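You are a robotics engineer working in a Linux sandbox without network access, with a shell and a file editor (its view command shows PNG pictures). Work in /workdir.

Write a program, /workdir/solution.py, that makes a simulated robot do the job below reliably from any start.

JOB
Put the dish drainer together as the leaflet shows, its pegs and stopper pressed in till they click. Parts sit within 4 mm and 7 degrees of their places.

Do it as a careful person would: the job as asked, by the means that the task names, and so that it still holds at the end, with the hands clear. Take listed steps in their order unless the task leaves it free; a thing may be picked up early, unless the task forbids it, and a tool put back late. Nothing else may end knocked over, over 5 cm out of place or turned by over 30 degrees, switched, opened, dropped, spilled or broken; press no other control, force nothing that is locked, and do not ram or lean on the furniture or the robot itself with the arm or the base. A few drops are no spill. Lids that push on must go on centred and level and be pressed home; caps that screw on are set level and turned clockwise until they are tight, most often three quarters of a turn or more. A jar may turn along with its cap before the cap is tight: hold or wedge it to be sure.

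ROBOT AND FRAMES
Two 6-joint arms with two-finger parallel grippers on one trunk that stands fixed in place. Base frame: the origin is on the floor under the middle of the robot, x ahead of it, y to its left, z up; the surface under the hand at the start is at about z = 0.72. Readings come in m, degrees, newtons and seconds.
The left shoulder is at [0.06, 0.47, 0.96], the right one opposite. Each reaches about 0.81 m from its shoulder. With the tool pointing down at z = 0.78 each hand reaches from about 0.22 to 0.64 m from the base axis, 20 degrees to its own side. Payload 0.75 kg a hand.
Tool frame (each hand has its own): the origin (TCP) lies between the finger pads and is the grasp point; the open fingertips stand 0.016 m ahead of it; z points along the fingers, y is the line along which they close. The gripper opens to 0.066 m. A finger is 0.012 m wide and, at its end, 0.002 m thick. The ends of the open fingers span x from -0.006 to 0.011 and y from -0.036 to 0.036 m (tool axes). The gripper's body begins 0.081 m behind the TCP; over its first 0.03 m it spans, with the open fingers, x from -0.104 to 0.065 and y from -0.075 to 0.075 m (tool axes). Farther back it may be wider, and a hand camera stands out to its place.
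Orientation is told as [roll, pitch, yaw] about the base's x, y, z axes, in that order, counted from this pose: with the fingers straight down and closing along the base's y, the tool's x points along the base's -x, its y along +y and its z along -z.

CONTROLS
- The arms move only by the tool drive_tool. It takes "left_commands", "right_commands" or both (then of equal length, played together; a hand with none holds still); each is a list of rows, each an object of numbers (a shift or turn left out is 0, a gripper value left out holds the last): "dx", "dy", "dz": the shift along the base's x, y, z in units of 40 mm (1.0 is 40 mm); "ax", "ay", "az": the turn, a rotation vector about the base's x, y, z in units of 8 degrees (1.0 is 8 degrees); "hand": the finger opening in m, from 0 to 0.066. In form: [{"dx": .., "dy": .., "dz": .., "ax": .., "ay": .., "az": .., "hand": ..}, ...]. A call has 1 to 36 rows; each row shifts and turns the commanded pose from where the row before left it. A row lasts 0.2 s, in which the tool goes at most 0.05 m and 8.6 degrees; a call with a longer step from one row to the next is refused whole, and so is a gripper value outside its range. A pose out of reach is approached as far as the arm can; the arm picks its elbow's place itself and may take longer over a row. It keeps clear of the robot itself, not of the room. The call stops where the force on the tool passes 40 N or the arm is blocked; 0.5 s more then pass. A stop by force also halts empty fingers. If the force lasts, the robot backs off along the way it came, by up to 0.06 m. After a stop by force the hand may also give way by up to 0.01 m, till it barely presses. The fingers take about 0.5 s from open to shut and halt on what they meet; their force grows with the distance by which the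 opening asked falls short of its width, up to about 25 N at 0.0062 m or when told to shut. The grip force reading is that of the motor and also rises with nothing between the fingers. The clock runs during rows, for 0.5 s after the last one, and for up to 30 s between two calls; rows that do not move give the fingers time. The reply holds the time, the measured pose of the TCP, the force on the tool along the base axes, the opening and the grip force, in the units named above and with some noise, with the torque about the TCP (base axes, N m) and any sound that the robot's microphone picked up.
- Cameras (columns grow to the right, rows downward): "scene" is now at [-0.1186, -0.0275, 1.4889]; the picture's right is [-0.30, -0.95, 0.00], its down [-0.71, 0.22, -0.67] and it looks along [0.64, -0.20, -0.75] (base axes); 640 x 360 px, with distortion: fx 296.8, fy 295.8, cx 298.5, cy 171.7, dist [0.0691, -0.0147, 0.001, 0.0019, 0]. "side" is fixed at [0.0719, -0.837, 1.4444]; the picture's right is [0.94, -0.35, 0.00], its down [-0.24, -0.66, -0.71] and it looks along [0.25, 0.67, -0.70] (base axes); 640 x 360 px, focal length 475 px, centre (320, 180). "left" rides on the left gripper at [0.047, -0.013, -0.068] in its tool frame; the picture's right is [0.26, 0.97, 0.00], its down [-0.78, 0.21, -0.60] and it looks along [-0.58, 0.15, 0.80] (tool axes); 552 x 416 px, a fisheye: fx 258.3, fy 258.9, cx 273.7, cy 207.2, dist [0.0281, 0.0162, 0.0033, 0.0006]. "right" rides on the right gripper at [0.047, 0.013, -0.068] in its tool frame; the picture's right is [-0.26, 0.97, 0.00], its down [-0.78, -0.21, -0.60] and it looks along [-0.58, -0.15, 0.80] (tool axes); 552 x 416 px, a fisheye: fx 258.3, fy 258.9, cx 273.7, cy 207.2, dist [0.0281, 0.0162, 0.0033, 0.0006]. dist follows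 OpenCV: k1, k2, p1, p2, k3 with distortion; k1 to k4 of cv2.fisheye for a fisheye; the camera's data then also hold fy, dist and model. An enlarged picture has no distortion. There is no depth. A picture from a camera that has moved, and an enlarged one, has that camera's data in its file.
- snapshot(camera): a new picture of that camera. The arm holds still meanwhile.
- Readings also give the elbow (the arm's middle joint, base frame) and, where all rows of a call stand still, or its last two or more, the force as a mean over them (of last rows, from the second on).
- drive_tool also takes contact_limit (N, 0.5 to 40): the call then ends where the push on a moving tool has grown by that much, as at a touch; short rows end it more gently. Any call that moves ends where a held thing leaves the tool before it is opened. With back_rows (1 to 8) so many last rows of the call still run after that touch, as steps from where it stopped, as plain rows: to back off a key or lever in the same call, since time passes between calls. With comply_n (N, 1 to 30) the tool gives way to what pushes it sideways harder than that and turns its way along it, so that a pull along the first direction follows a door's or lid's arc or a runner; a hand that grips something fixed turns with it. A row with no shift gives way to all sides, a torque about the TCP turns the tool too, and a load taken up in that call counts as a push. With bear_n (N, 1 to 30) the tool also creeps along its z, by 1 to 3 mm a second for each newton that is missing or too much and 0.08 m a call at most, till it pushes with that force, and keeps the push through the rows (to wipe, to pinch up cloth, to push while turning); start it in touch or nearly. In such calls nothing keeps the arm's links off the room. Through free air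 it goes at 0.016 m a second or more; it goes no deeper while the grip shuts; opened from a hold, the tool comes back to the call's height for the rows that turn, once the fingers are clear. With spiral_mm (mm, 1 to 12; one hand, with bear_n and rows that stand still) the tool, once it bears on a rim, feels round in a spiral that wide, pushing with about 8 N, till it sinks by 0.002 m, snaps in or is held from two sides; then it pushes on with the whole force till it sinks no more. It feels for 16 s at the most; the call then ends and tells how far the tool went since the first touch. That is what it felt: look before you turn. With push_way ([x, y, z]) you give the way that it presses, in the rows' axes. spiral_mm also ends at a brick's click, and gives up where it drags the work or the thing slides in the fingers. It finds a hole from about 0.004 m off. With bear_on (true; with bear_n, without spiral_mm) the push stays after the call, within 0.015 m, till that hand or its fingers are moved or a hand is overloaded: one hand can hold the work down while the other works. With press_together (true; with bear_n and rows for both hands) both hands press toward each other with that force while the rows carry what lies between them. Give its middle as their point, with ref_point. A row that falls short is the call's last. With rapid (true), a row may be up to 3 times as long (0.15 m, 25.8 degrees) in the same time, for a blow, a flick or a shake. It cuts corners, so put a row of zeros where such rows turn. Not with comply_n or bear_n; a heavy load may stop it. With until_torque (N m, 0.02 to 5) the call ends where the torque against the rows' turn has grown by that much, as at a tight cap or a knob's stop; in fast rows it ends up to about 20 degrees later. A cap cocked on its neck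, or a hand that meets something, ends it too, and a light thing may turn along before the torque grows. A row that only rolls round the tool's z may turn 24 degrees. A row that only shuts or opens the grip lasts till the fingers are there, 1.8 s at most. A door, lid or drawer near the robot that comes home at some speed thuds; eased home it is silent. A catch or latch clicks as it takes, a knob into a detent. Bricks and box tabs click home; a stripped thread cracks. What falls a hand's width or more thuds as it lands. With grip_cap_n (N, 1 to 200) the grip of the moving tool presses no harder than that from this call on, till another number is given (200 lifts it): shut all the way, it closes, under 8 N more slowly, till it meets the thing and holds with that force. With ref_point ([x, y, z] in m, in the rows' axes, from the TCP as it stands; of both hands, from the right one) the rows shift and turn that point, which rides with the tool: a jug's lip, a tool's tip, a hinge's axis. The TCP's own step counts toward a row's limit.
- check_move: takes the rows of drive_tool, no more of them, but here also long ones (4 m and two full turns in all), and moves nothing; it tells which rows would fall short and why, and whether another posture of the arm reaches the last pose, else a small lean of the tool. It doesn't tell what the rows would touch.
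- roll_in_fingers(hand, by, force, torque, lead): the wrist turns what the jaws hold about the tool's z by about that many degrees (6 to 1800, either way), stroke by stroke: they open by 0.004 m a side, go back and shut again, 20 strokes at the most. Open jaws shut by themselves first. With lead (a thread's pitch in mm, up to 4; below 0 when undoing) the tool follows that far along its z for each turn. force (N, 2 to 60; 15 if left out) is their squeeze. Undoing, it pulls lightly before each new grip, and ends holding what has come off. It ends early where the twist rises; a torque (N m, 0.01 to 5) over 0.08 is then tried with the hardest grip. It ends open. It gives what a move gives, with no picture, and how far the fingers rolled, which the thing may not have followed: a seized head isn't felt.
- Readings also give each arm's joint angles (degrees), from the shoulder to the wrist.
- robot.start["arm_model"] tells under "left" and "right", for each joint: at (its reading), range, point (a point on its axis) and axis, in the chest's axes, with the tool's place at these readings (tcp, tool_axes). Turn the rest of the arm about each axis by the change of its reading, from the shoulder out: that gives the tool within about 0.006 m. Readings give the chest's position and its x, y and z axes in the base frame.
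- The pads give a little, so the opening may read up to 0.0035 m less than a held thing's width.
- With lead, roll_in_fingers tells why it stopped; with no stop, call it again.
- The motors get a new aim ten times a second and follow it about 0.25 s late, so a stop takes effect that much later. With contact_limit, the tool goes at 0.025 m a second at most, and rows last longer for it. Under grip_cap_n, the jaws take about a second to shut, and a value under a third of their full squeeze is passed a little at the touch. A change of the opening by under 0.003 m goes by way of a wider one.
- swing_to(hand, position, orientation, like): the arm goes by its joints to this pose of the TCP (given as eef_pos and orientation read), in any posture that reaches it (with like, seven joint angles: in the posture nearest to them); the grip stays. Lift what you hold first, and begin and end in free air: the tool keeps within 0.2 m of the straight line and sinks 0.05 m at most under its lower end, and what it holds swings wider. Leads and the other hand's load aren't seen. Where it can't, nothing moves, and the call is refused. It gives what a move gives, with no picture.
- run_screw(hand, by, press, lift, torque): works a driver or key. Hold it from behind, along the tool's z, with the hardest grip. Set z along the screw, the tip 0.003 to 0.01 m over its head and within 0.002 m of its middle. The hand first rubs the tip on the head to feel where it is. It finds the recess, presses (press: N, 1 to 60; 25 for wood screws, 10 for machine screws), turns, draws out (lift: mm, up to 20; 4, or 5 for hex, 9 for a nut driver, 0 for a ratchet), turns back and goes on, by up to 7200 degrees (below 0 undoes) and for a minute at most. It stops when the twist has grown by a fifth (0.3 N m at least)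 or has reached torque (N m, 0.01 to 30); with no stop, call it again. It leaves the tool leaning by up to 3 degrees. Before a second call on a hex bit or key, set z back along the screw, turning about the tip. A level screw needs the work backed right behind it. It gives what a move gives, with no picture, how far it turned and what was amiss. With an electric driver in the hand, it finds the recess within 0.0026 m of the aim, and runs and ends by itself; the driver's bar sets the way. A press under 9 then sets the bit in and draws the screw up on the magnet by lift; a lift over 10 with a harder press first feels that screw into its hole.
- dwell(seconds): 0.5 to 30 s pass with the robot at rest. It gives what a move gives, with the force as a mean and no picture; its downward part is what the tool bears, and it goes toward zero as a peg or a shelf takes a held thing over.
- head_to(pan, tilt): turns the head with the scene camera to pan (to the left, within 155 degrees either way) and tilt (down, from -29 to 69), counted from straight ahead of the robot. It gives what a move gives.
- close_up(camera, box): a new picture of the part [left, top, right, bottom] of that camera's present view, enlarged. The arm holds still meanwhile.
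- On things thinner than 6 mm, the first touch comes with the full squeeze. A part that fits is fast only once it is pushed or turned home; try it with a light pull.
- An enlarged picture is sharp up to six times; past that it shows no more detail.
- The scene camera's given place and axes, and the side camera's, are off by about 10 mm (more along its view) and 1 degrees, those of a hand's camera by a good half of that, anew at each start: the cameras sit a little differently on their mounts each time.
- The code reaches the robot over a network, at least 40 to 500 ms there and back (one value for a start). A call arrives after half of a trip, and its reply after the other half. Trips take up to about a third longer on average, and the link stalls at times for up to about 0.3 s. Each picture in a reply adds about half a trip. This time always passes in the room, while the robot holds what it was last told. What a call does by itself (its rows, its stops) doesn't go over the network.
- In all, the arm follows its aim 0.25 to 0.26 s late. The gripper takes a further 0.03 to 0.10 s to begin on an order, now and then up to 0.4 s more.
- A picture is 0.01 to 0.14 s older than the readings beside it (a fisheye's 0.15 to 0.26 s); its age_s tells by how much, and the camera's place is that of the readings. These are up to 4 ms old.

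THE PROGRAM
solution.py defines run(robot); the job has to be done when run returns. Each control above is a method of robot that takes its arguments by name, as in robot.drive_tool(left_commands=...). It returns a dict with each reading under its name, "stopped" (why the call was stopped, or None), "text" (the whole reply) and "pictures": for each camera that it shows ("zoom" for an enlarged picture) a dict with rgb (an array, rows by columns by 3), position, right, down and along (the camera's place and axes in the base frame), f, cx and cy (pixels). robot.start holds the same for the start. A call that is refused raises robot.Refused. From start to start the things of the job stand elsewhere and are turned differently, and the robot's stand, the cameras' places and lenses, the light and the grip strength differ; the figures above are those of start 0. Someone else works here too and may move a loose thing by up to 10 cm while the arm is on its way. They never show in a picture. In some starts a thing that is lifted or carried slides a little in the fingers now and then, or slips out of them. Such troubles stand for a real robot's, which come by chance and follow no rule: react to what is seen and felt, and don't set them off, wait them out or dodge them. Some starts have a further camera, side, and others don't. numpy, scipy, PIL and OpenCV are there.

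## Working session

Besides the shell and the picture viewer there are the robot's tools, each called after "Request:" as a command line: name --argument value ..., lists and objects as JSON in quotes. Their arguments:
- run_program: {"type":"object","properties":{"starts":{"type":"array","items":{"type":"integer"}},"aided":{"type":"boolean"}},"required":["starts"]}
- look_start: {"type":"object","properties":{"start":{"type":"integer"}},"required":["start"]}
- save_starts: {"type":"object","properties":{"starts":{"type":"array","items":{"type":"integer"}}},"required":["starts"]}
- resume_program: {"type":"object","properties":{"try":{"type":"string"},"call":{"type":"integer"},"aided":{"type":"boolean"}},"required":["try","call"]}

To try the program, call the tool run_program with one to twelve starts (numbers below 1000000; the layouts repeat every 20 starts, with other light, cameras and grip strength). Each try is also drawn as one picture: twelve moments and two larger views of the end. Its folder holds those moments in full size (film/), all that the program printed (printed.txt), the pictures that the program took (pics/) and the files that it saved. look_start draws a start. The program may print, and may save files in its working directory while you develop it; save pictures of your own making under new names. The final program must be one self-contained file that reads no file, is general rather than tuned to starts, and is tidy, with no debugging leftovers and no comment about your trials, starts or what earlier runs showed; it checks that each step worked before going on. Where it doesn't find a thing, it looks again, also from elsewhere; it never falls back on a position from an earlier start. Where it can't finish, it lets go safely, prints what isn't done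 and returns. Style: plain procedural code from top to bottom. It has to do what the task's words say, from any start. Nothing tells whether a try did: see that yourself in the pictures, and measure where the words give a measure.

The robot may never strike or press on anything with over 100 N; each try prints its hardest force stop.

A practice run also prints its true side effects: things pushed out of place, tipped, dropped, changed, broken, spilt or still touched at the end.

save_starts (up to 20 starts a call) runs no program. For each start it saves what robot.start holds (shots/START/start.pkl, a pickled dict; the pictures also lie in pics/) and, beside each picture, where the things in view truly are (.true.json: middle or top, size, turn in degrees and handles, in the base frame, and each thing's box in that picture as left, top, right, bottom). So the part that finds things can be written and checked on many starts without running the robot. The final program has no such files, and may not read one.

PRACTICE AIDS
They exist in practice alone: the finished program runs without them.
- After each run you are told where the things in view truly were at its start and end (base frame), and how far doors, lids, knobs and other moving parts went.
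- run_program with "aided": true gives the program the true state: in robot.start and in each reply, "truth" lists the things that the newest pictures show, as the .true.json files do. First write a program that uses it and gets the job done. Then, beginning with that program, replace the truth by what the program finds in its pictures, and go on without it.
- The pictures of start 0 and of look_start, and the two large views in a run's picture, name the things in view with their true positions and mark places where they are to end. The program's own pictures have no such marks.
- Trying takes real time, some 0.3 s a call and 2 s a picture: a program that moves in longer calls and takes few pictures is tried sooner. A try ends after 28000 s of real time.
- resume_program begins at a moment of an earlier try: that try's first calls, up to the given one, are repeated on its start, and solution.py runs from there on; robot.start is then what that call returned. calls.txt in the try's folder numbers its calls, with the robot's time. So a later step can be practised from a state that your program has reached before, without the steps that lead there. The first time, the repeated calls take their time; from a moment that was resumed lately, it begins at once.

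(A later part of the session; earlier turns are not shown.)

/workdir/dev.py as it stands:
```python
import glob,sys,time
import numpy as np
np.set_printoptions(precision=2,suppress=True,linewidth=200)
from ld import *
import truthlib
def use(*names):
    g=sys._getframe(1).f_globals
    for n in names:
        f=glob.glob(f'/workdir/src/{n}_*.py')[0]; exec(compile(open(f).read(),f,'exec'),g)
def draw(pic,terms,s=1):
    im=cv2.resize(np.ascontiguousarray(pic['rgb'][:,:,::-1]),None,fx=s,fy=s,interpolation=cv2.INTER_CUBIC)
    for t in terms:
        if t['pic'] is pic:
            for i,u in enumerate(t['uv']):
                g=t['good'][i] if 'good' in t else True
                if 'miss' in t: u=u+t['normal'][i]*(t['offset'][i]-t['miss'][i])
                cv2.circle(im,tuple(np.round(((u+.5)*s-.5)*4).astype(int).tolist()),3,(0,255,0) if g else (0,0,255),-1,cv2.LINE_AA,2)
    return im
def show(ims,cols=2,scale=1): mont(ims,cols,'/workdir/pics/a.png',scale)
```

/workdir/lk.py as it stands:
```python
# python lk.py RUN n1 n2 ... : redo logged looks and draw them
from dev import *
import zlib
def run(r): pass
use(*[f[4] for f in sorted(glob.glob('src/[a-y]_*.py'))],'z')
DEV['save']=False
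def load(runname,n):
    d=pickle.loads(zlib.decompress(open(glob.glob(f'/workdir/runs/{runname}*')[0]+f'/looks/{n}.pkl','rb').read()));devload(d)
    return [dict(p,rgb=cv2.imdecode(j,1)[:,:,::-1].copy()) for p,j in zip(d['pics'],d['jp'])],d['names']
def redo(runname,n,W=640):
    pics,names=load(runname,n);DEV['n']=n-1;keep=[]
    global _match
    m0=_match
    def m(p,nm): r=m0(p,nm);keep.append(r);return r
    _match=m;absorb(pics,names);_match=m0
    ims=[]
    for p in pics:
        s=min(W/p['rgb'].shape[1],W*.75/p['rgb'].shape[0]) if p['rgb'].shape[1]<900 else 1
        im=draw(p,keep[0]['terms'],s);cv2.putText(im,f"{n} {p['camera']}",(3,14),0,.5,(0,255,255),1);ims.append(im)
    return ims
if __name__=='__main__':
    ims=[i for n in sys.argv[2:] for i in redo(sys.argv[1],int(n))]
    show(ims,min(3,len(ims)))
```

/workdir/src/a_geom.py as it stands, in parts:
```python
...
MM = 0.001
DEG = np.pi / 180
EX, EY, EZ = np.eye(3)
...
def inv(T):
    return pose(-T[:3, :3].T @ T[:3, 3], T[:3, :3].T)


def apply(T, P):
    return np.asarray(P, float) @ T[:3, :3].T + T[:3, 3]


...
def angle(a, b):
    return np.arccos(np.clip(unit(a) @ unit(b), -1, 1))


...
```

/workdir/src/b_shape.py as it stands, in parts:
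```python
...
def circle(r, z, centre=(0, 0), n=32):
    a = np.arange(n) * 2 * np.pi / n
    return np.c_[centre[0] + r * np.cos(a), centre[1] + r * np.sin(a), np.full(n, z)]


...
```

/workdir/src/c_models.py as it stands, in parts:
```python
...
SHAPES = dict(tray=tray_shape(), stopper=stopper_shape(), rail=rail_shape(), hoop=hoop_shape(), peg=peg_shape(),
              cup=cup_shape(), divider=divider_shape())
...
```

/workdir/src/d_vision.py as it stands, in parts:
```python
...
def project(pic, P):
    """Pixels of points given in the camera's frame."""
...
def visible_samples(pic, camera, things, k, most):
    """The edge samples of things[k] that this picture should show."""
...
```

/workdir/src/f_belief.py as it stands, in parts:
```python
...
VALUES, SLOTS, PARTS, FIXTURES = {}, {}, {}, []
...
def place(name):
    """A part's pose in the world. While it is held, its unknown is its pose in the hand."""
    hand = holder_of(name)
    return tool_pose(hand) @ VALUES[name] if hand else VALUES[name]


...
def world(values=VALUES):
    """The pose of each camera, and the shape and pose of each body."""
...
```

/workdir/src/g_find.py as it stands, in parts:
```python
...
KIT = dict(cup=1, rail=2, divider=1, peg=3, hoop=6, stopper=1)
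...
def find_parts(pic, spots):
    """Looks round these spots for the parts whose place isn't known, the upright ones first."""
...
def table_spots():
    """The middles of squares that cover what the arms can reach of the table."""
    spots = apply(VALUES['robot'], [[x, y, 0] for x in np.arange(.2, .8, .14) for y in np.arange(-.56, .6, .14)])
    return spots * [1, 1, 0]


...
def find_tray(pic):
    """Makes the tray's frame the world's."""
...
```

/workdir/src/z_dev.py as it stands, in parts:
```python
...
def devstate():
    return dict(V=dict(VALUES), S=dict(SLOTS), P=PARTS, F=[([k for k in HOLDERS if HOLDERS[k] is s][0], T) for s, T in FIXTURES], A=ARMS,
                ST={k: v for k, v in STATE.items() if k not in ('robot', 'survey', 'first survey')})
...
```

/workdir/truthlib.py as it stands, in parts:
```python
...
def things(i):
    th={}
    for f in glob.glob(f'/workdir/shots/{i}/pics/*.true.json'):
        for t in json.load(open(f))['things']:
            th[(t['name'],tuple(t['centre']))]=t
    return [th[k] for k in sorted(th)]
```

Request:
run_program --starts '[102,103,107,108,109,110,112,114,116,119]' --aided true

```text
start 102: the program ran to its end; ended at 7 s after 15 calls; force stops 0; side effects: none; picture: runs/016_start102/film.png
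truly, at the start (base frame, m): bamboo rail middle [0.37, 0.105, 0.742], turned -87.0 degrees; bamboo rail middle [0.37, -0.165, 0.742], turned -92.0 degrees; plate hoop middle [0.452, 0.25, 0.779], turned -90.0 degrees; plate hoop middle [0.49, 0.25, 0.779], turned -90.0 degrees; plate hoop middle [0.528, 0.25, 0.779], turned -90.0 degrees; plate hoop middle [0.566, 0.25, 0.779], turned -90.0 degrees; plate hoop middle [0.604, 0.25, 0.779], turned -90.0 degrees; plate hoop middle [0.642, 0.25, 0.779], turned -90.0 degrees; cutlery cup middle [0.418, -0.363, 0.777], turned -149.0 degrees; cup divider middle [0.485, -0.275, 0.786], turned -90.0 degrees; glass peg middle [0.62, -0.375, 0.792], turned -90.0 degrees; glass peg middle [0.56, -0.375, 0.792], turned -90.0 degrees; glass peg middle [0.5, -0.375, 0.792], turned -90.0 degrees; drain stopper middle [0.675, -0.336, 0.736], turned -41.0 degrees; oak work board middle [0.495, -0.03, 0.735], turned -90.0 degrees; drainer base middle [0.535, -0.03, 0.742], turned -90.0 degrees
truly, at the end (base frame, m): bamboo rail middle [0.37, 0.105, 0.742], turned -87.0 degrees; bamboo rail middle [0.37, -0.165, 0.742], turned -92.0 degrees; plate hoop middle [0.452, 0.25, 0.779], turned -90.0 degrees; plate hoop middle [0.49, 0.25, 0.779], turned -90.0 degrees; plate hoop middle [0.528, 0.25, 0.779], turned -90.0 degrees; plate hoop middle [0.566, 0.25, 0.779], turned -90.0 degrees; plate hoop middle [0.604, 0.25, 0.779], turned -90.0 degrees; plate hoop middle [0.642, 0.25, 0.779], turned -90.0 degrees; cutlery cup middle [0.418, -0.363, 0.777], turned -149.0 degrees; cup divider middle [0.485, -0.275, 0.786], turned -90.0 degrees; glass peg middle [0.62, -0.375, 0.792], turned -90.0 degrees; glass peg middle [0.56, -0.375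, 0.792], turned -90.0 degrees; glass peg middle [0.5, -0.375, 0.792], turned -90.0 degrees; drain stopper middle [0.675, -0.336, 0.736], turned -41.0 degrees
[15 5s] survey 1
[15 5s] cpu 8

start 103: the program ran to its end; ended at 8 s after 15 calls; force stops 0; side effects: none; picture: runs/016_start103/film.png
truly, at the start (base frame, m): bamboo rail middle [0.301, 0.187, 0.732], turned 90.0 degrees; bamboo rail middle [0.397, -0.328, 0.741], turned 118.0 degrees; plate hoop middle [0.452, 0.35, 0.779], turned -90.0 degrees; plate hoop middle [0.49, 0.35, 0.779], turned -90.0 degrees; plate hoop middle [0.528, 0.35, 0.779], turned -90.0 degrees; plate hoop middle [0.566, 0.35, 0.779], turned -90.0 degrees; plate hoop middle [0.604, 0.35, 0.779], turned -90.0 degrees; plate hoop middle [0.642, 0.35, 0.779], turned -90.0 degrees; cutlery cup middle [0.632, -0.371, 0.773], turned 48.0 degrees; cup divider middle [0.485, -0.175, 0.786], turned -90.0 degrees; glass peg middle [0.62, -0.275, 0.792], turned -90.0 degrees; glass peg middle [0.56, -0.275, 0.792], turned -90.0 degrees; glass peg middle [0.5, -0.275, 0.792], turned -90.0 degrees; drain stopper middle [0.524, -0.229, 0.744], turned -12.0 degrees; oak work board middle [0.495, 0.07, 0.735], turned -90.0 degrees
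truly, at the end (base frame, m): bamboo rail middle [0.301, 0.187, 0.732], turned 90.0 degrees; bamboo rail middle [0.397, -0.328, 0.741], turned 118.0 degrees; plate hoop middle [0.452, 0.35, 0.779], turned -90.0 degrees; plate hoop middle [0.49, 0.35, 0.779], turned -90.0 degrees; plate hoop middle [0.528, 0.35, 0.779], turned -90.0 degrees; plate hoop middle [0.566, 0.35, 0.779], turned -90.0 degrees; plate hoop middle [0.604, 0.35, 0.779], turned -90.0 degrees; plate hoop middle [0.642, 0.35, 0.779], turned -90.0 degrees; cutlery cup middle [0.632, -0.371, 0.773], turned 48.0 degrees; cup divider middle [0.485, -0.175, 0.786], turned -90.0 degrees; glass peg middle [0.62, -0.275, 0.792], turned -90.0 degrees; glass peg middle [0.56, -0.275, 0.792], turned -90.0 degrees; glass peg middle [0.5, -0.275, 0.792], turned -90.0 degrees; drain stopper middle [0.524, -0.229, 0.744], turned -12.0 degrees
[15 5s] survey 1
[15 5s] cpu 4

start 107: the program ran to its end; ended at 9 s after 15 calls; force stops 0; side effects: none; picture: runs/016_start107/film.png
truly, at the start (base frame, m): bamboo rail middle [0.32, 0.055, 0.742], turned -87.0 degrees; bamboo rail middle [0.266, -0.241, 0.739], turned -101.0 degrees; plate hoop middle [0.402, 0.2, 0.779], turned -90.0 degrees; plate hoop middle [0.44, 0.2, 0.779], turned -90.0 degrees; plate hoop middle [0.478, 0.2, 0.779], turned -90.0 degrees; plate hoop middle [0.516, 0.2, 0.779], turned -90.0 degrees; plate hoop middle [0.554, 0.2, 0.779], turned -90.0 degrees; plate hoop middle [0.592, 0.2, 0.779], turned -90.0 degrees; cutlery cup middle [0.379, -0.453, 0.777], turned -155.0 degrees; cup divider middle [0.435, -0.325, 0.786], turned -90.0 degrees; glass peg middle [0.57, -0.425, 0.792], turned -90.0 degrees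; glass peg middle [0.51, -0.425, 0.792], turned -90.0 degrees; glass peg middle [0.45, -0.425, 0.792], turned -90.0 degrees; drain stopper middle [0.245, -0.438, 0.732], turned -59.0 degrees; oak work board middle [0.445, -0.08, 0.735], turned -90.0 degrees; drainer base middle [0.485, -0.08, 0.742], turned -90.0 degrees
truly, at the end (base frame, m): bamboo rail middle [0.32, 0.055, 0.742], turned -87.0 degrees; bamboo rail middle [0.266, -0.241, 0.739], turned -101.0 degrees; plate hoop middle [0.402, 0.2, 0.779], turned -90.0 degrees; plate hoop middle [0.44, 0.2, 0.779], turned -90.0 degrees; plate hoop middle [0.478, 0.2, 0.779], turned -90.0 degrees; plate hoop middle [0.516, 0.2, 0.779], turned -90.0 degrees; plate hoop middle [0.554, 0.2, 0.779], turned -90.0 degrees; plate hoop middle [0.592, 0.2, 0.779], turned -90.0 degrees; cutlery cup middle [0.379, -0.453, 0.777], turned -155.0 degrees; cup divider middle [0.435, -0.325, 0.786], turned -90.0 degrees; glass peg middle [0.57, -0.425, 0.792], turned -90.0 degrees; glass peg middle [0.51, -0.425, 0.792], turned -90.0 degrees; glass peg middle [0.45, -0.425, 0.792], turned -90.0 degrees; drain stopper middle [0.245, -0.438, 0.732], turned -59.0 degrees
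[15 6s] survey 1
[15 6s] cpu 4

start 108: the program ran to its end; ended at 7 s after 15 calls; force stops 0; side effects: none; picture: runs/016_start108/film.png
truly, at the start (base frame, m): bamboo rail middle [0.318, -0.06, 0.742], turned 81.0 degrees; bamboo rail middle [0.392, -0.421, 0.732], turned -9.0 degrees; plate hoop middle [0.402, 0.3, 0.779], turned -90.0 degrees; plate hoop middle [0.44, 0.3, 0.779], turned -90.0 degrees; plate hoop middle [0.478, 0.3, 0.779], turned -90.0 degrees; plate hoop middle [0.516, 0.3, 0.779], turned -90.0 degrees; plate hoop middle [0.554, 0.3, 0.779], turned -90.0 degrees; plate hoop middle [0.592, 0.3, 0.779], turned -90.0 degrees; cutlery cup middle [0.339, -0.319, 0.777], turned 92.0 degrees; cup divider middle [0.435, -0.225, 0.786], turned -90.0 degrees; glass peg middle [0.57, -0.325, 0.792], turned -90.0 degrees; glass peg middle [0.51, -0.325, 0.792], turned -90.0 degrees; glass peg middle [0.45, -0.325, 0.792], turned -90.0 degrees; drain stopper middle [0.556, -0.383, 0.737], turned -5.0 degrees; oak work board middle [0.445, 0.02, 0.735], turned -90.0 degrees; drainer base middle [0.485, 0.02, 0.742], turned -90.0 degrees
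truly, at the end (base frame, m): bamboo rail middle [0.318, -0.06, 0.742], turned 81.0 degrees; bamboo rail middle [0.392, -0.421, 0.732], turned -9.0 degrees; plate hoop middle [0.402, 0.3, 0.779], turned -90.0 degrees; plate hoop middle [0.44, 0.3, 0.779], turned -90.0 degrees; plate hoop middle [0.478, 0.3, 0.779], turned -90.0 degrees; plate hoop middle [0.516, 0.3, 0.779], turned -90.0 degrees; plate hoop middle [0.554, 0.3, 0.779], turned -90.0 degrees; plate hoop middle [0.592, 0.3, 0.779], turned -90.0 degrees; cutlery cup middle [0.339, -0.319, 0.777], turned 92.0 degrees; cup divider middle [0.435, -0.225, 0.786], turned -90.0 degrees; glass peg middle [0.57, -0.325, 0.792], turned -90.0 degrees; glass peg middle [0.51, -0.325, 0.792], turned -90.0 degrees; glass peg middle [0.45, -0.325, 0.792], turned -90.0 degrees; drain stopper middle [0.556, -0.383, 0.737], turned -5.0 degrees
[15 6s] survey 1
[15 6s] cpu 7

start 109: the program ran to its end; ended at 7 s after 15 calls; force stops 0; side effects: none; picture: runs/016_start109/film.png
truly, at the start (base frame, m): bamboo rail middle [0.306, 0.162, 0.742], turned -114.0 degrees; bamboo rail middle [0.269, -0.087, 0.74], turned -102.0 degrees; plate hoop middle [0.402, 0.3, 0.779], turned -90.0 degrees; plate hoop middle [0.44, 0.3, 0.779], turned -90.0 degrees; plate hoop middle [0.478, 0.3, 0.779], turned -90.0 degrees; plate hoop middle [0.516, 0.3, 0.779], turned -90.0 degrees; plate hoop middle [0.554, 0.3, 0.779], turned -90.0 degrees; plate hoop middle [0.592, 0.3, 0.779], turned -90.0 degrees; cutlery cup middle [0.545, -0.215, 0.777], turned -90.0 degrees; cup divider middle [0.435, -0.225, 0.786], turned -90.0 degrees; glass peg middle [0.57, -0.325, 0.792], turned -90.0 degrees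; glass peg middle [0.51, -0.325, 0.792], turned -90.0 degrees; glass peg middle [0.45, -0.325, 0.792], turned -90.0 degrees; drain stopper middle [0.355, -0.353, 0.744], turned -158.0 degrees; oak work board middle [0.445, 0.02, 0.735], turned -90.0 degrees; drainer base middle [0.485, 0.02, 0.742], turned -90.0 degrees
truly, at the end (base frame, m): bamboo rail middle [0.306, 0.162, 0.742], turned -114.0 degrees; bamboo rail middle [0.269, -0.087, 0.74], turned -102.0 degrees; plate hoop middle [0.402, 0.3, 0.779], turned -90.0 degrees; plate hoop middle [0.44, 0.3, 0.779], turned -90.0 degrees; plate hoop middle [0.478, 0.3, 0.779], turned -90.0 degrees; plate hoop middle [0.516, 0.3, 0.779], turned -90.0 degrees; plate hoop middle [0.554, 0.3, 0.779], turned -90.0 degrees; plate hoop middle [0.592, 0.3, 0.779], turned -90.0 degrees; cutlery cup middle [0.545, -0.215, 0.777], turned -90.0 degrees; cup divider middle [0.435, -0.225, 0.786], turned -90.0 degrees; glass peg middle [0.57, -0.325, 0.792], turned -90.0 degrees; glass peg middle [0.51, -0.325, 0.792], turned -90.0 degrees; glass peg middle [0.45, -0.325, 0.792], turned -90.0 degrees; drain stopper middle [0.355, -0.353, 0.744], turned -158.0 degrees
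[15 6s] survey 1
[15 6s] cpu 5

start 110: the program ran to its end; ended at 12 s after 15 calls; force stops 0; side effects: none; picture: runs/016_start110/film.png
truly, at the start (base frame, m): bamboo rail middle [0.344, 0.1, 0.742], turned 65.0 degrees; bamboo rail middle [0.342, -0.195, 0.742], turned 91.0 degrees; plate hoop middle [0.452, 0.3, 0.779], turned -90.0 degrees; plate hoop middle [0.49, 0.3, 0.779], turned -90.0 degrees; plate hoop middle [0.528, 0.3, 0.779], turned -90.0 degrees; plate hoop middle [0.566, 0.3, 0.779], turned -90.0 degrees; plate hoop middle [0.604, 0.3, 0.779], turned -90.0 degrees; plate hoop middle [0.642, 0.3, 0.779], turned -90.0 degrees; cutlery cup middle [0.523, -0.404, 0.773], turned 72.0 degrees; cup divider middle [0.485, -0.225, 0.786], turned -90.0 degrees; glass peg middle [0.62, -0.325, 0.792], turned -90.0 degrees; glass peg middle [0.56, -0.325, 0.792], turned -90.0 degrees; glass peg middle [0.5, -0.325, 0.792], turned -90.0 degrees; drain stopper middle [0.296, -0.337, 0.732], turned -108.0 degrees; oak work board middle [0.495, 0.02, 0.735], turned -90.0 degrees; drainer base middle [0.535, 0.02, 0.742], turned -90.0 degrees
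truly, at the end (base frame, m): bamboo rail middle [0.344, 0.1, 0.742], turned 65.0 degrees; bamboo rail middle [0.342, -0.195, 0.742], turned 91.0 degrees; plate hoop middle [0.452, 0.3, 0.779], turned -90.0 degrees; plate hoop middle [0.49, 0.3, 0.779], turned -90.0 degrees; plate hoop middle [0.528, 0.3, 0.779], turned -90.0 degrees; plate hoop middle [0.566, 0.3, 0.779], turned -90.0 degrees; plate hoop middle [0.604, 0.3, 0.779], turned -90.0 degrees; plate hoop middle [0.642, 0.3, 0.779], turned -90.0 degrees; cutlery cup middle [0.523, -0.404, 0.773], turned 72.0 degrees; cup divider middle [0.485, -0.225, 0.786], turned -90.0 degrees; glass peg middle [0.62, -0.325, 0.792], turned -90.0 degrees; glass peg middle [0.56, -0.325, 0.792], turned -90.0 degrees; glass peg middle [0.5, -0.325, 0.792], turned -90.0 degrees; drain stopper middle [0.296, -0.337, 0.732], turned -108.0 degrees
[15 6s] survey 1
[15 6s] cpu 4

start 112: the program ran to its end; ended at 8 s after 15 calls; force stops 0; side effects: none; picture: runs/016_start112/film.png
truly, at the start (base frame, m): bamboo rail middle [0.383, 0.138, 0.742], turned -99.0 degrees; bamboo rail middle [0.396, -0.268, 0.742], turned 78.0 degrees; plate hoop middle [0.502, 0.3, 0.779], turned -90.0 degrees; plate hoop middle [0.54, 0.3, 0.779], turned -90.0 degrees; plate hoop middle [0.578, 0.3, 0.779], turned -90.0 degrees; plate hoop middle [0.616, 0.3, 0.779], turned -90.0 degrees; plate hoop middle [0.654, 0.3, 0.779], turned -90.0 degrees; plate hoop middle [0.692, 0.3, 0.779], turned -90.0 degrees; cutlery cup middle [0.768, -0.284, 0.767], turned 43.0 degrees; cup divider middle [0.535, -0.225, 0.786], turned -90.0 degrees; glass peg middle [0.67, -0.325, 0.792], turned -90.0 degrees; glass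 peg middle [0.61, -0.325, 0.792], turned -90.0 degrees; glass peg middle [0.55, -0.325, 0.792], turned -90.0 degrees; drain stopper middle [0.695, -0.391, 0.736], turned 105.0 degrees
truly, at the end (base frame, m): bamboo rail middle [0.383, 0.138, 0.742], turned -99.0 degrees; bamboo rail middle [0.396, -0.268, 0.742], turned 78.0 degrees; plate hoop middle [0.502, 0.3, 0.779], turned -90.0 degrees; plate hoop middle [0.54, 0.3, 0.779], turned -90.0 degrees; plate hoop middle [0.578, 0.3, 0.779], turned -90.0 degrees; plate hoop middle [0.616, 0.3, 0.779], turned -90.0 degrees; plate hoop middle [0.654, 0.3, 0.779], turned -90.0 degrees; plate hoop middle [0.692, 0.3, 0.779], turned -90.0 degrees; cutlery cup middle [0.768, -0.284, 0.767], turned 43.0 degrees; cup divider middle [0.535, -0.225, 0.786], turned -90.0 degrees; glass peg middle [0.67, -0.325, 0.792], turned -90.0 degrees; glass peg middle [0.61, -0.325, 0.792], turned -90.0 degrees; glass peg middle [0.55, -0.325, 0.792], turned -90.0 degrees; drain stopper middle [0.695, -0.391, 0.736], turned 105.0 degrees
[15 4s] survey 1
[15 4s] cpu 6

start 114: the program ran to its end; ended at 7 s after 15 calls; force stops 0; side effects: none; picture: runs/016_start114/film.png
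truly, at the start (base frame, m): bamboo rail middle [0.42, 0.105, 0.742], turned -87.0 degrees; bamboo rail middle [0.361, -0.274, 0.732], turned -93.0 degrees; plate hoop middle [0.502, 0.25, 0.779], turned -90.0 degrees; plate hoop middle [0.54, 0.25, 0.779], turned -90.0 degrees; plate hoop middle [0.578, 0.25, 0.779], turned -90.0 degrees; plate hoop middle [0.616, 0.25, 0.779], turned -90.0 degrees; plate hoop middle [0.654, 0.25, 0.779], turned -90.0 degrees; plate hoop middle [0.692, 0.25, 0.779], turned -90.0 degrees; cutlery cup middle [0.574, -0.473, 0.767], turned -125.0 degrees; cup divider middle [0.535, -0.275, 0.786], turned -90.0 degrees; glass peg middle [0.67, -0.375, 0.792], turned -90.0 degrees; glass peg middle [0.61, -0.375, 0.792], turned -90.0 degrees; glass peg middle [0.55, -0.375, 0.792], turned -90.0 degrees; drain stopper middle [0.495, -0.369, 0.744], turned -105.0 degrees; oak work board middle [0.545, -0.03, 0.735], turned -90.0 degrees; drainer base middle [0.585, -0.03, 0.742], turned -90.0 degrees
truly, at the end (base frame, m): bamboo rail middle [0.42, 0.105, 0.742], turned -87.0 degrees; bamboo rail middle [0.361, -0.274, 0.732], turned -93.0 degrees; plate hoop middle [0.502, 0.25, 0.779], turned -90.0 degrees; plate hoop middle [0.54, 0.25, 0.779], turned -90.0 degrees; plate hoop middle [0.578, 0.25, 0.779], turned -90.0 degrees; plate hoop middle [0.616, 0.25, 0.779], turned -90.0 degrees; plate hoop middle [0.654, 0.25, 0.779], turned -90.0 degrees; plate hoop middle [0.692, 0.25, 0.779], turned -90.0 degrees; cutlery cup middle [0.574, -0.473, 0.767], turned -125.0 degrees; cup divider middle [0.535, -0.275, 0.786], turned -90.0 degrees; glass peg middle [0.67, -0.375, 0.792], turned -90.0 degrees; glass peg middle [0.61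, -0.375, 0.792], turned -90.0 degrees; glass peg middle [0.55, -0.375, 0.792], turned -90.0 degrees; drain stopper middle [0.495, -0.369, 0.744], turned -105.0 degrees
[15 6s] survey 1
[15 6s] cpu 7

start 116: the program ran to its end; ended at 13 s after 15 calls; force stops 0; side effects: none; picture: runs/016_start116/film.png
truly, at the start (base frame, m): bamboo rail middle [0.244, 0.279, 0.742], turned 91.0 degrees; bamboo rail middle [0.27, -0.065, 0.742], turned -92.0 degrees; plate hoop middle [0.352, 0.35, 0.779], turned -90.0 degrees; plate hoop middle [0.39, 0.35, 0.779], turned -90.0 degrees; plate hoop middle [0.428, 0.35, 0.779], turned -90.0 degrees; plate hoop middle [0.466, 0.35, 0.779], turned -90.0 degrees; plate hoop middle [0.504, 0.35, 0.779], turned -90.0 degrees; plate hoop middle [0.542, 0.35, 0.779], turned -90.0 degrees; cutlery cup middle [0.421, -0.368, 0.772], turned -65.0 degrees; cup divider middle [0.385, -0.175, 0.786], turned -90.0 degrees; glass peg middle [0.52, -0.275, 0.792], turned -90.0 degrees; glass peg middle [0.46, -0.275, 0.792], turned -90.0 degrees; glass peg middle [0.4, -0.275, 0.792], turned -90.0 degrees; drain stopper middle [0.29, -0.333, 0.737], turned 95.0 degrees; drainer base middle [0.435, 0.07, 0.742], turned -90.0 degrees; oak work board middle [0.395, 0.07, 0.735], turned -90.0 degrees
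truly, at the end (base frame, m): bamboo rail middle [0.244, 0.279, 0.742], turned 91.0 degrees; bamboo rail middle [0.27, -0.065, 0.742], turned -92.0 degrees; plate hoop middle [0.352, 0.35, 0.779], turned -90.0 degrees; plate hoop middle [0.39, 0.35, 0.779], turned -90.0 degrees; plate hoop middle [0.428, 0.35, 0.779], turned -90.0 degrees; plate hoop middle [0.466, 0.35, 0.779], turned -90.0 degrees; plate hoop middle [0.504, 0.35, 0.779], turned -90.0 degrees; plate hoop middle [0.542, 0.35, 0.779], turned -90.0 degrees; cutlery cup middle [0.421, -0.368, 0.772], turned -65.0 degrees; cup divider middle [0.385, -0.175, 0.786], turned -90.0 degrees; glass peg middle [0.52, -0.275, 0.792], turned -90.0 degrees; glass peg middle [0.46, -0.275, 0.792], turned -90.0 degrees; glass peg middle [0.4, -0.275, 0.792], turned -90.0 degrees; drain stopper middle [0.29, -0.333, 0.737], turned 95.0 degrees
[15 6s] survey 1
[15 6s] cpu 4

start 119: the program ran to its end; ended at 8 s after 15 calls; force stops 0; side effects: none; picture: runs/016_start119/film.png
truly, at the start (base frame, m): bamboo rail middle [0.241, 0.33, 0.742], turned -91.0 degrees; bamboo rail middle [0.258, -0.126, 0.742], turned 108.0 degrees; plate hoop middle [0.352, 0.35, 0.779], turned -90.0 degrees; plate hoop middle [0.39, 0.35, 0.779], turned -90.0 degrees; plate hoop middle [0.428, 0.35, 0.779], turned -90.0 degrees; plate hoop middle [0.466, 0.35, 0.779], turned -90.0 degrees; plate hoop middle [0.504, 0.35, 0.779], turned -90.0 degrees; plate hoop middle [0.542, 0.35, 0.779], turned -90.0 degrees; cutlery cup middle [0.597, -0.302, 0.767], turned 161.0 degrees; cup divider middle [0.385, -0.175, 0.786], turned -90.0 degrees; glass peg middle [0.52, -0.275, 0.792], turned -90.0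 degrees; glass peg middle [0.46, -0.275, 0.792], turned -90.0 degrees; glass peg middle [0.4, -0.275, 0.792], turned -90.0 degrees; drain stopper middle [0.445, -0.156, 0.744], turned 128.0 degrees; oak work board middle [0.395, 0.07, 0.735], turned -90.0 degrees; drainer base middle [0.435, 0.07, 0.742], turned -90.0 degrees
truly, at the end (base frame, m): bamboo rail middle [0.241, 0.33, 0.742], turned -91.0 degrees; bamboo rail middle [0.258, -0.126, 0.742], turned 108.0 degrees; plate hoop middle [0.352, 0.35, 0.779], turned -90.0 degrees; plate hoop middle [0.39, 0.35, 0.779], turned -90.0 degrees; plate hoop middle [0.428, 0.35, 0.779], turned -90.0 degrees; plate hoop middle [0.466, 0.35, 0.779], turned -90.0 degrees; plate hoop middle [0.504, 0.35, 0.779], turned -90.0 degrees; plate hoop middle [0.542, 0.35, 0.779], turned -90.0 degrees; cutlery cup middle [0.597, -0.302, 0.767], turned 161.0 degrees; cup divider middle [0.385, -0.175, 0.786], turned -90.0 degrees; glass peg middle [0.52, -0.275, 0.792], turned -90.0 degrees; glass peg middle [0.46, -0.275, 0.792], turned -90.0 degrees; glass peg middle [0.4, -0.275, 0.792], turned -90.0 degrees; drain stopper middle [0.445, -0.156, 0.744], turned 128.0 degrees
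[15 5s] survey 1
[15 5s] cpu 8
```

```bash
cd /workdir; cat > fd.py <<'E'
# python fd.py runs... : offline detection on first survey; world state saved to worlds/
from lk import *
import contextlib,io
KIND={'bamboo rail':'rail','plate hoop':'hoop','glass peg':'peg','cup divider':'divider','cutlery cup':'cup','drain stopper':'stopper'}
def overlay(pic,names=None,crop=True):
    cams,b=world();im=np.ascontiguousarray(pic['rgb'][:,:,::-1]).copy();th=list(b.values());uvs=[]
    for k,n in enumerate(b):
        if n in PARTS or n=='tray':
            r=visible_samples(pic,cams[pic['camera']],th,k,150);uv=project(pic,apply(inv(cams[pic['camera']])@th[k][1],r[:,:3]));uvs.append(uv)
            for u in uv: cv2.circle(im,tuple((u*4).round().astype(int).tolist()),4,(0,0,255),-1,cv2.LINE_AA,2)
    uv=np.vstack(uvs);lo=np.maximum(uv.min(0)-60,0).astype(int);hi=(uv.max(0)+60).astype(int)
    return im[lo[1]:hi[1],lo[0]:hi[0]] if crop else im
def detect(r):
    pics,_=load(r,'s1');pic=pics[0];t0=time.time()
    PARTS.clear();PARTS.update({f'{k} {i+1}':dict(kind=k,known=False,seat=None) for k,n in KIT.items() for i in range(n)})
    with contextlib.redirect_stdout(io.StringIO()):
        ok=find_tray(pic);t1=time.time();find_parts(pic,table_spots())
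    f=glob.glob(f'/workdir/runs/{r}*')[0]
    n=int(f.split('start')[1]);th=truthlib.things(n%20);s=''
    B=np.add([t['centre'] for t in th if t['name']=='cup divider'][0],[.05,.245,0]);B[2]=.73
    for n,p in PARTS.items():
        if not p['known']: s+=f' MISSING {n}';continue
        c=apply(place(n),SHAPES[p['kind']]['middle'])+B
        e=min((c-t['centre'] for t in th if KIND.get(t['name'])==p['kind']),key=np.linalg.norm)/MM
        if np.linalg.norm(e)>3.5 or p['kind']=='stopper': s+=f" {n}{e.round(0)} tilt {angle(place(n)[:3,2],EZ)/DEG:.0f}"
    print(r,ok,((VALUES['robot'][:3,3]+B)/MM).round(0),s,f'{t1-t0:.0f}+{time.time()-t1:.0f}s',flush=True)
    os.makedirs('worlds',exist_ok=True);pickle.dump(devstate(),open(f'worlds/{int(f.split("start")[1])%20}.pkl','wb'))
    return overlay(pic)
if __name__=='__main__':
    show([detect(r) for r in sys.argv[1:]],2)
E
mkdir -p /tmp/x; mv src/i_act.py /tmp/x/; OMP_NUM_THREADS=1 python fd.py 016_start102 016_start103
```

```text
016_start102 True [13.  7.  8.]  hoop 1[   9. -321.  -43.] tilt 89 hoop 2[  12. -167.  -42.] tilt 89 hoop 5[ -10. -130.    4.] tilt 9 hoop 6[  10. -203.  -41.] tilt 95 stopper 1[ 1. -1. -0.] tilt 49 17+48s
016_start103 True [-17.   5.  -0.]  cup 1[ 18.  -9. -17.] tilt 175 rail 1[ 3. -2. -4.] tilt 6 hoop 2[ 2.  1. -4.] tilt 1 hoop 3[  12. -320.  -43.] tilt 91 hoop 6[-78.  62. -45.] tilt 88 stopper 1[0. 0. 2.] tilt 3 11+108s
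```

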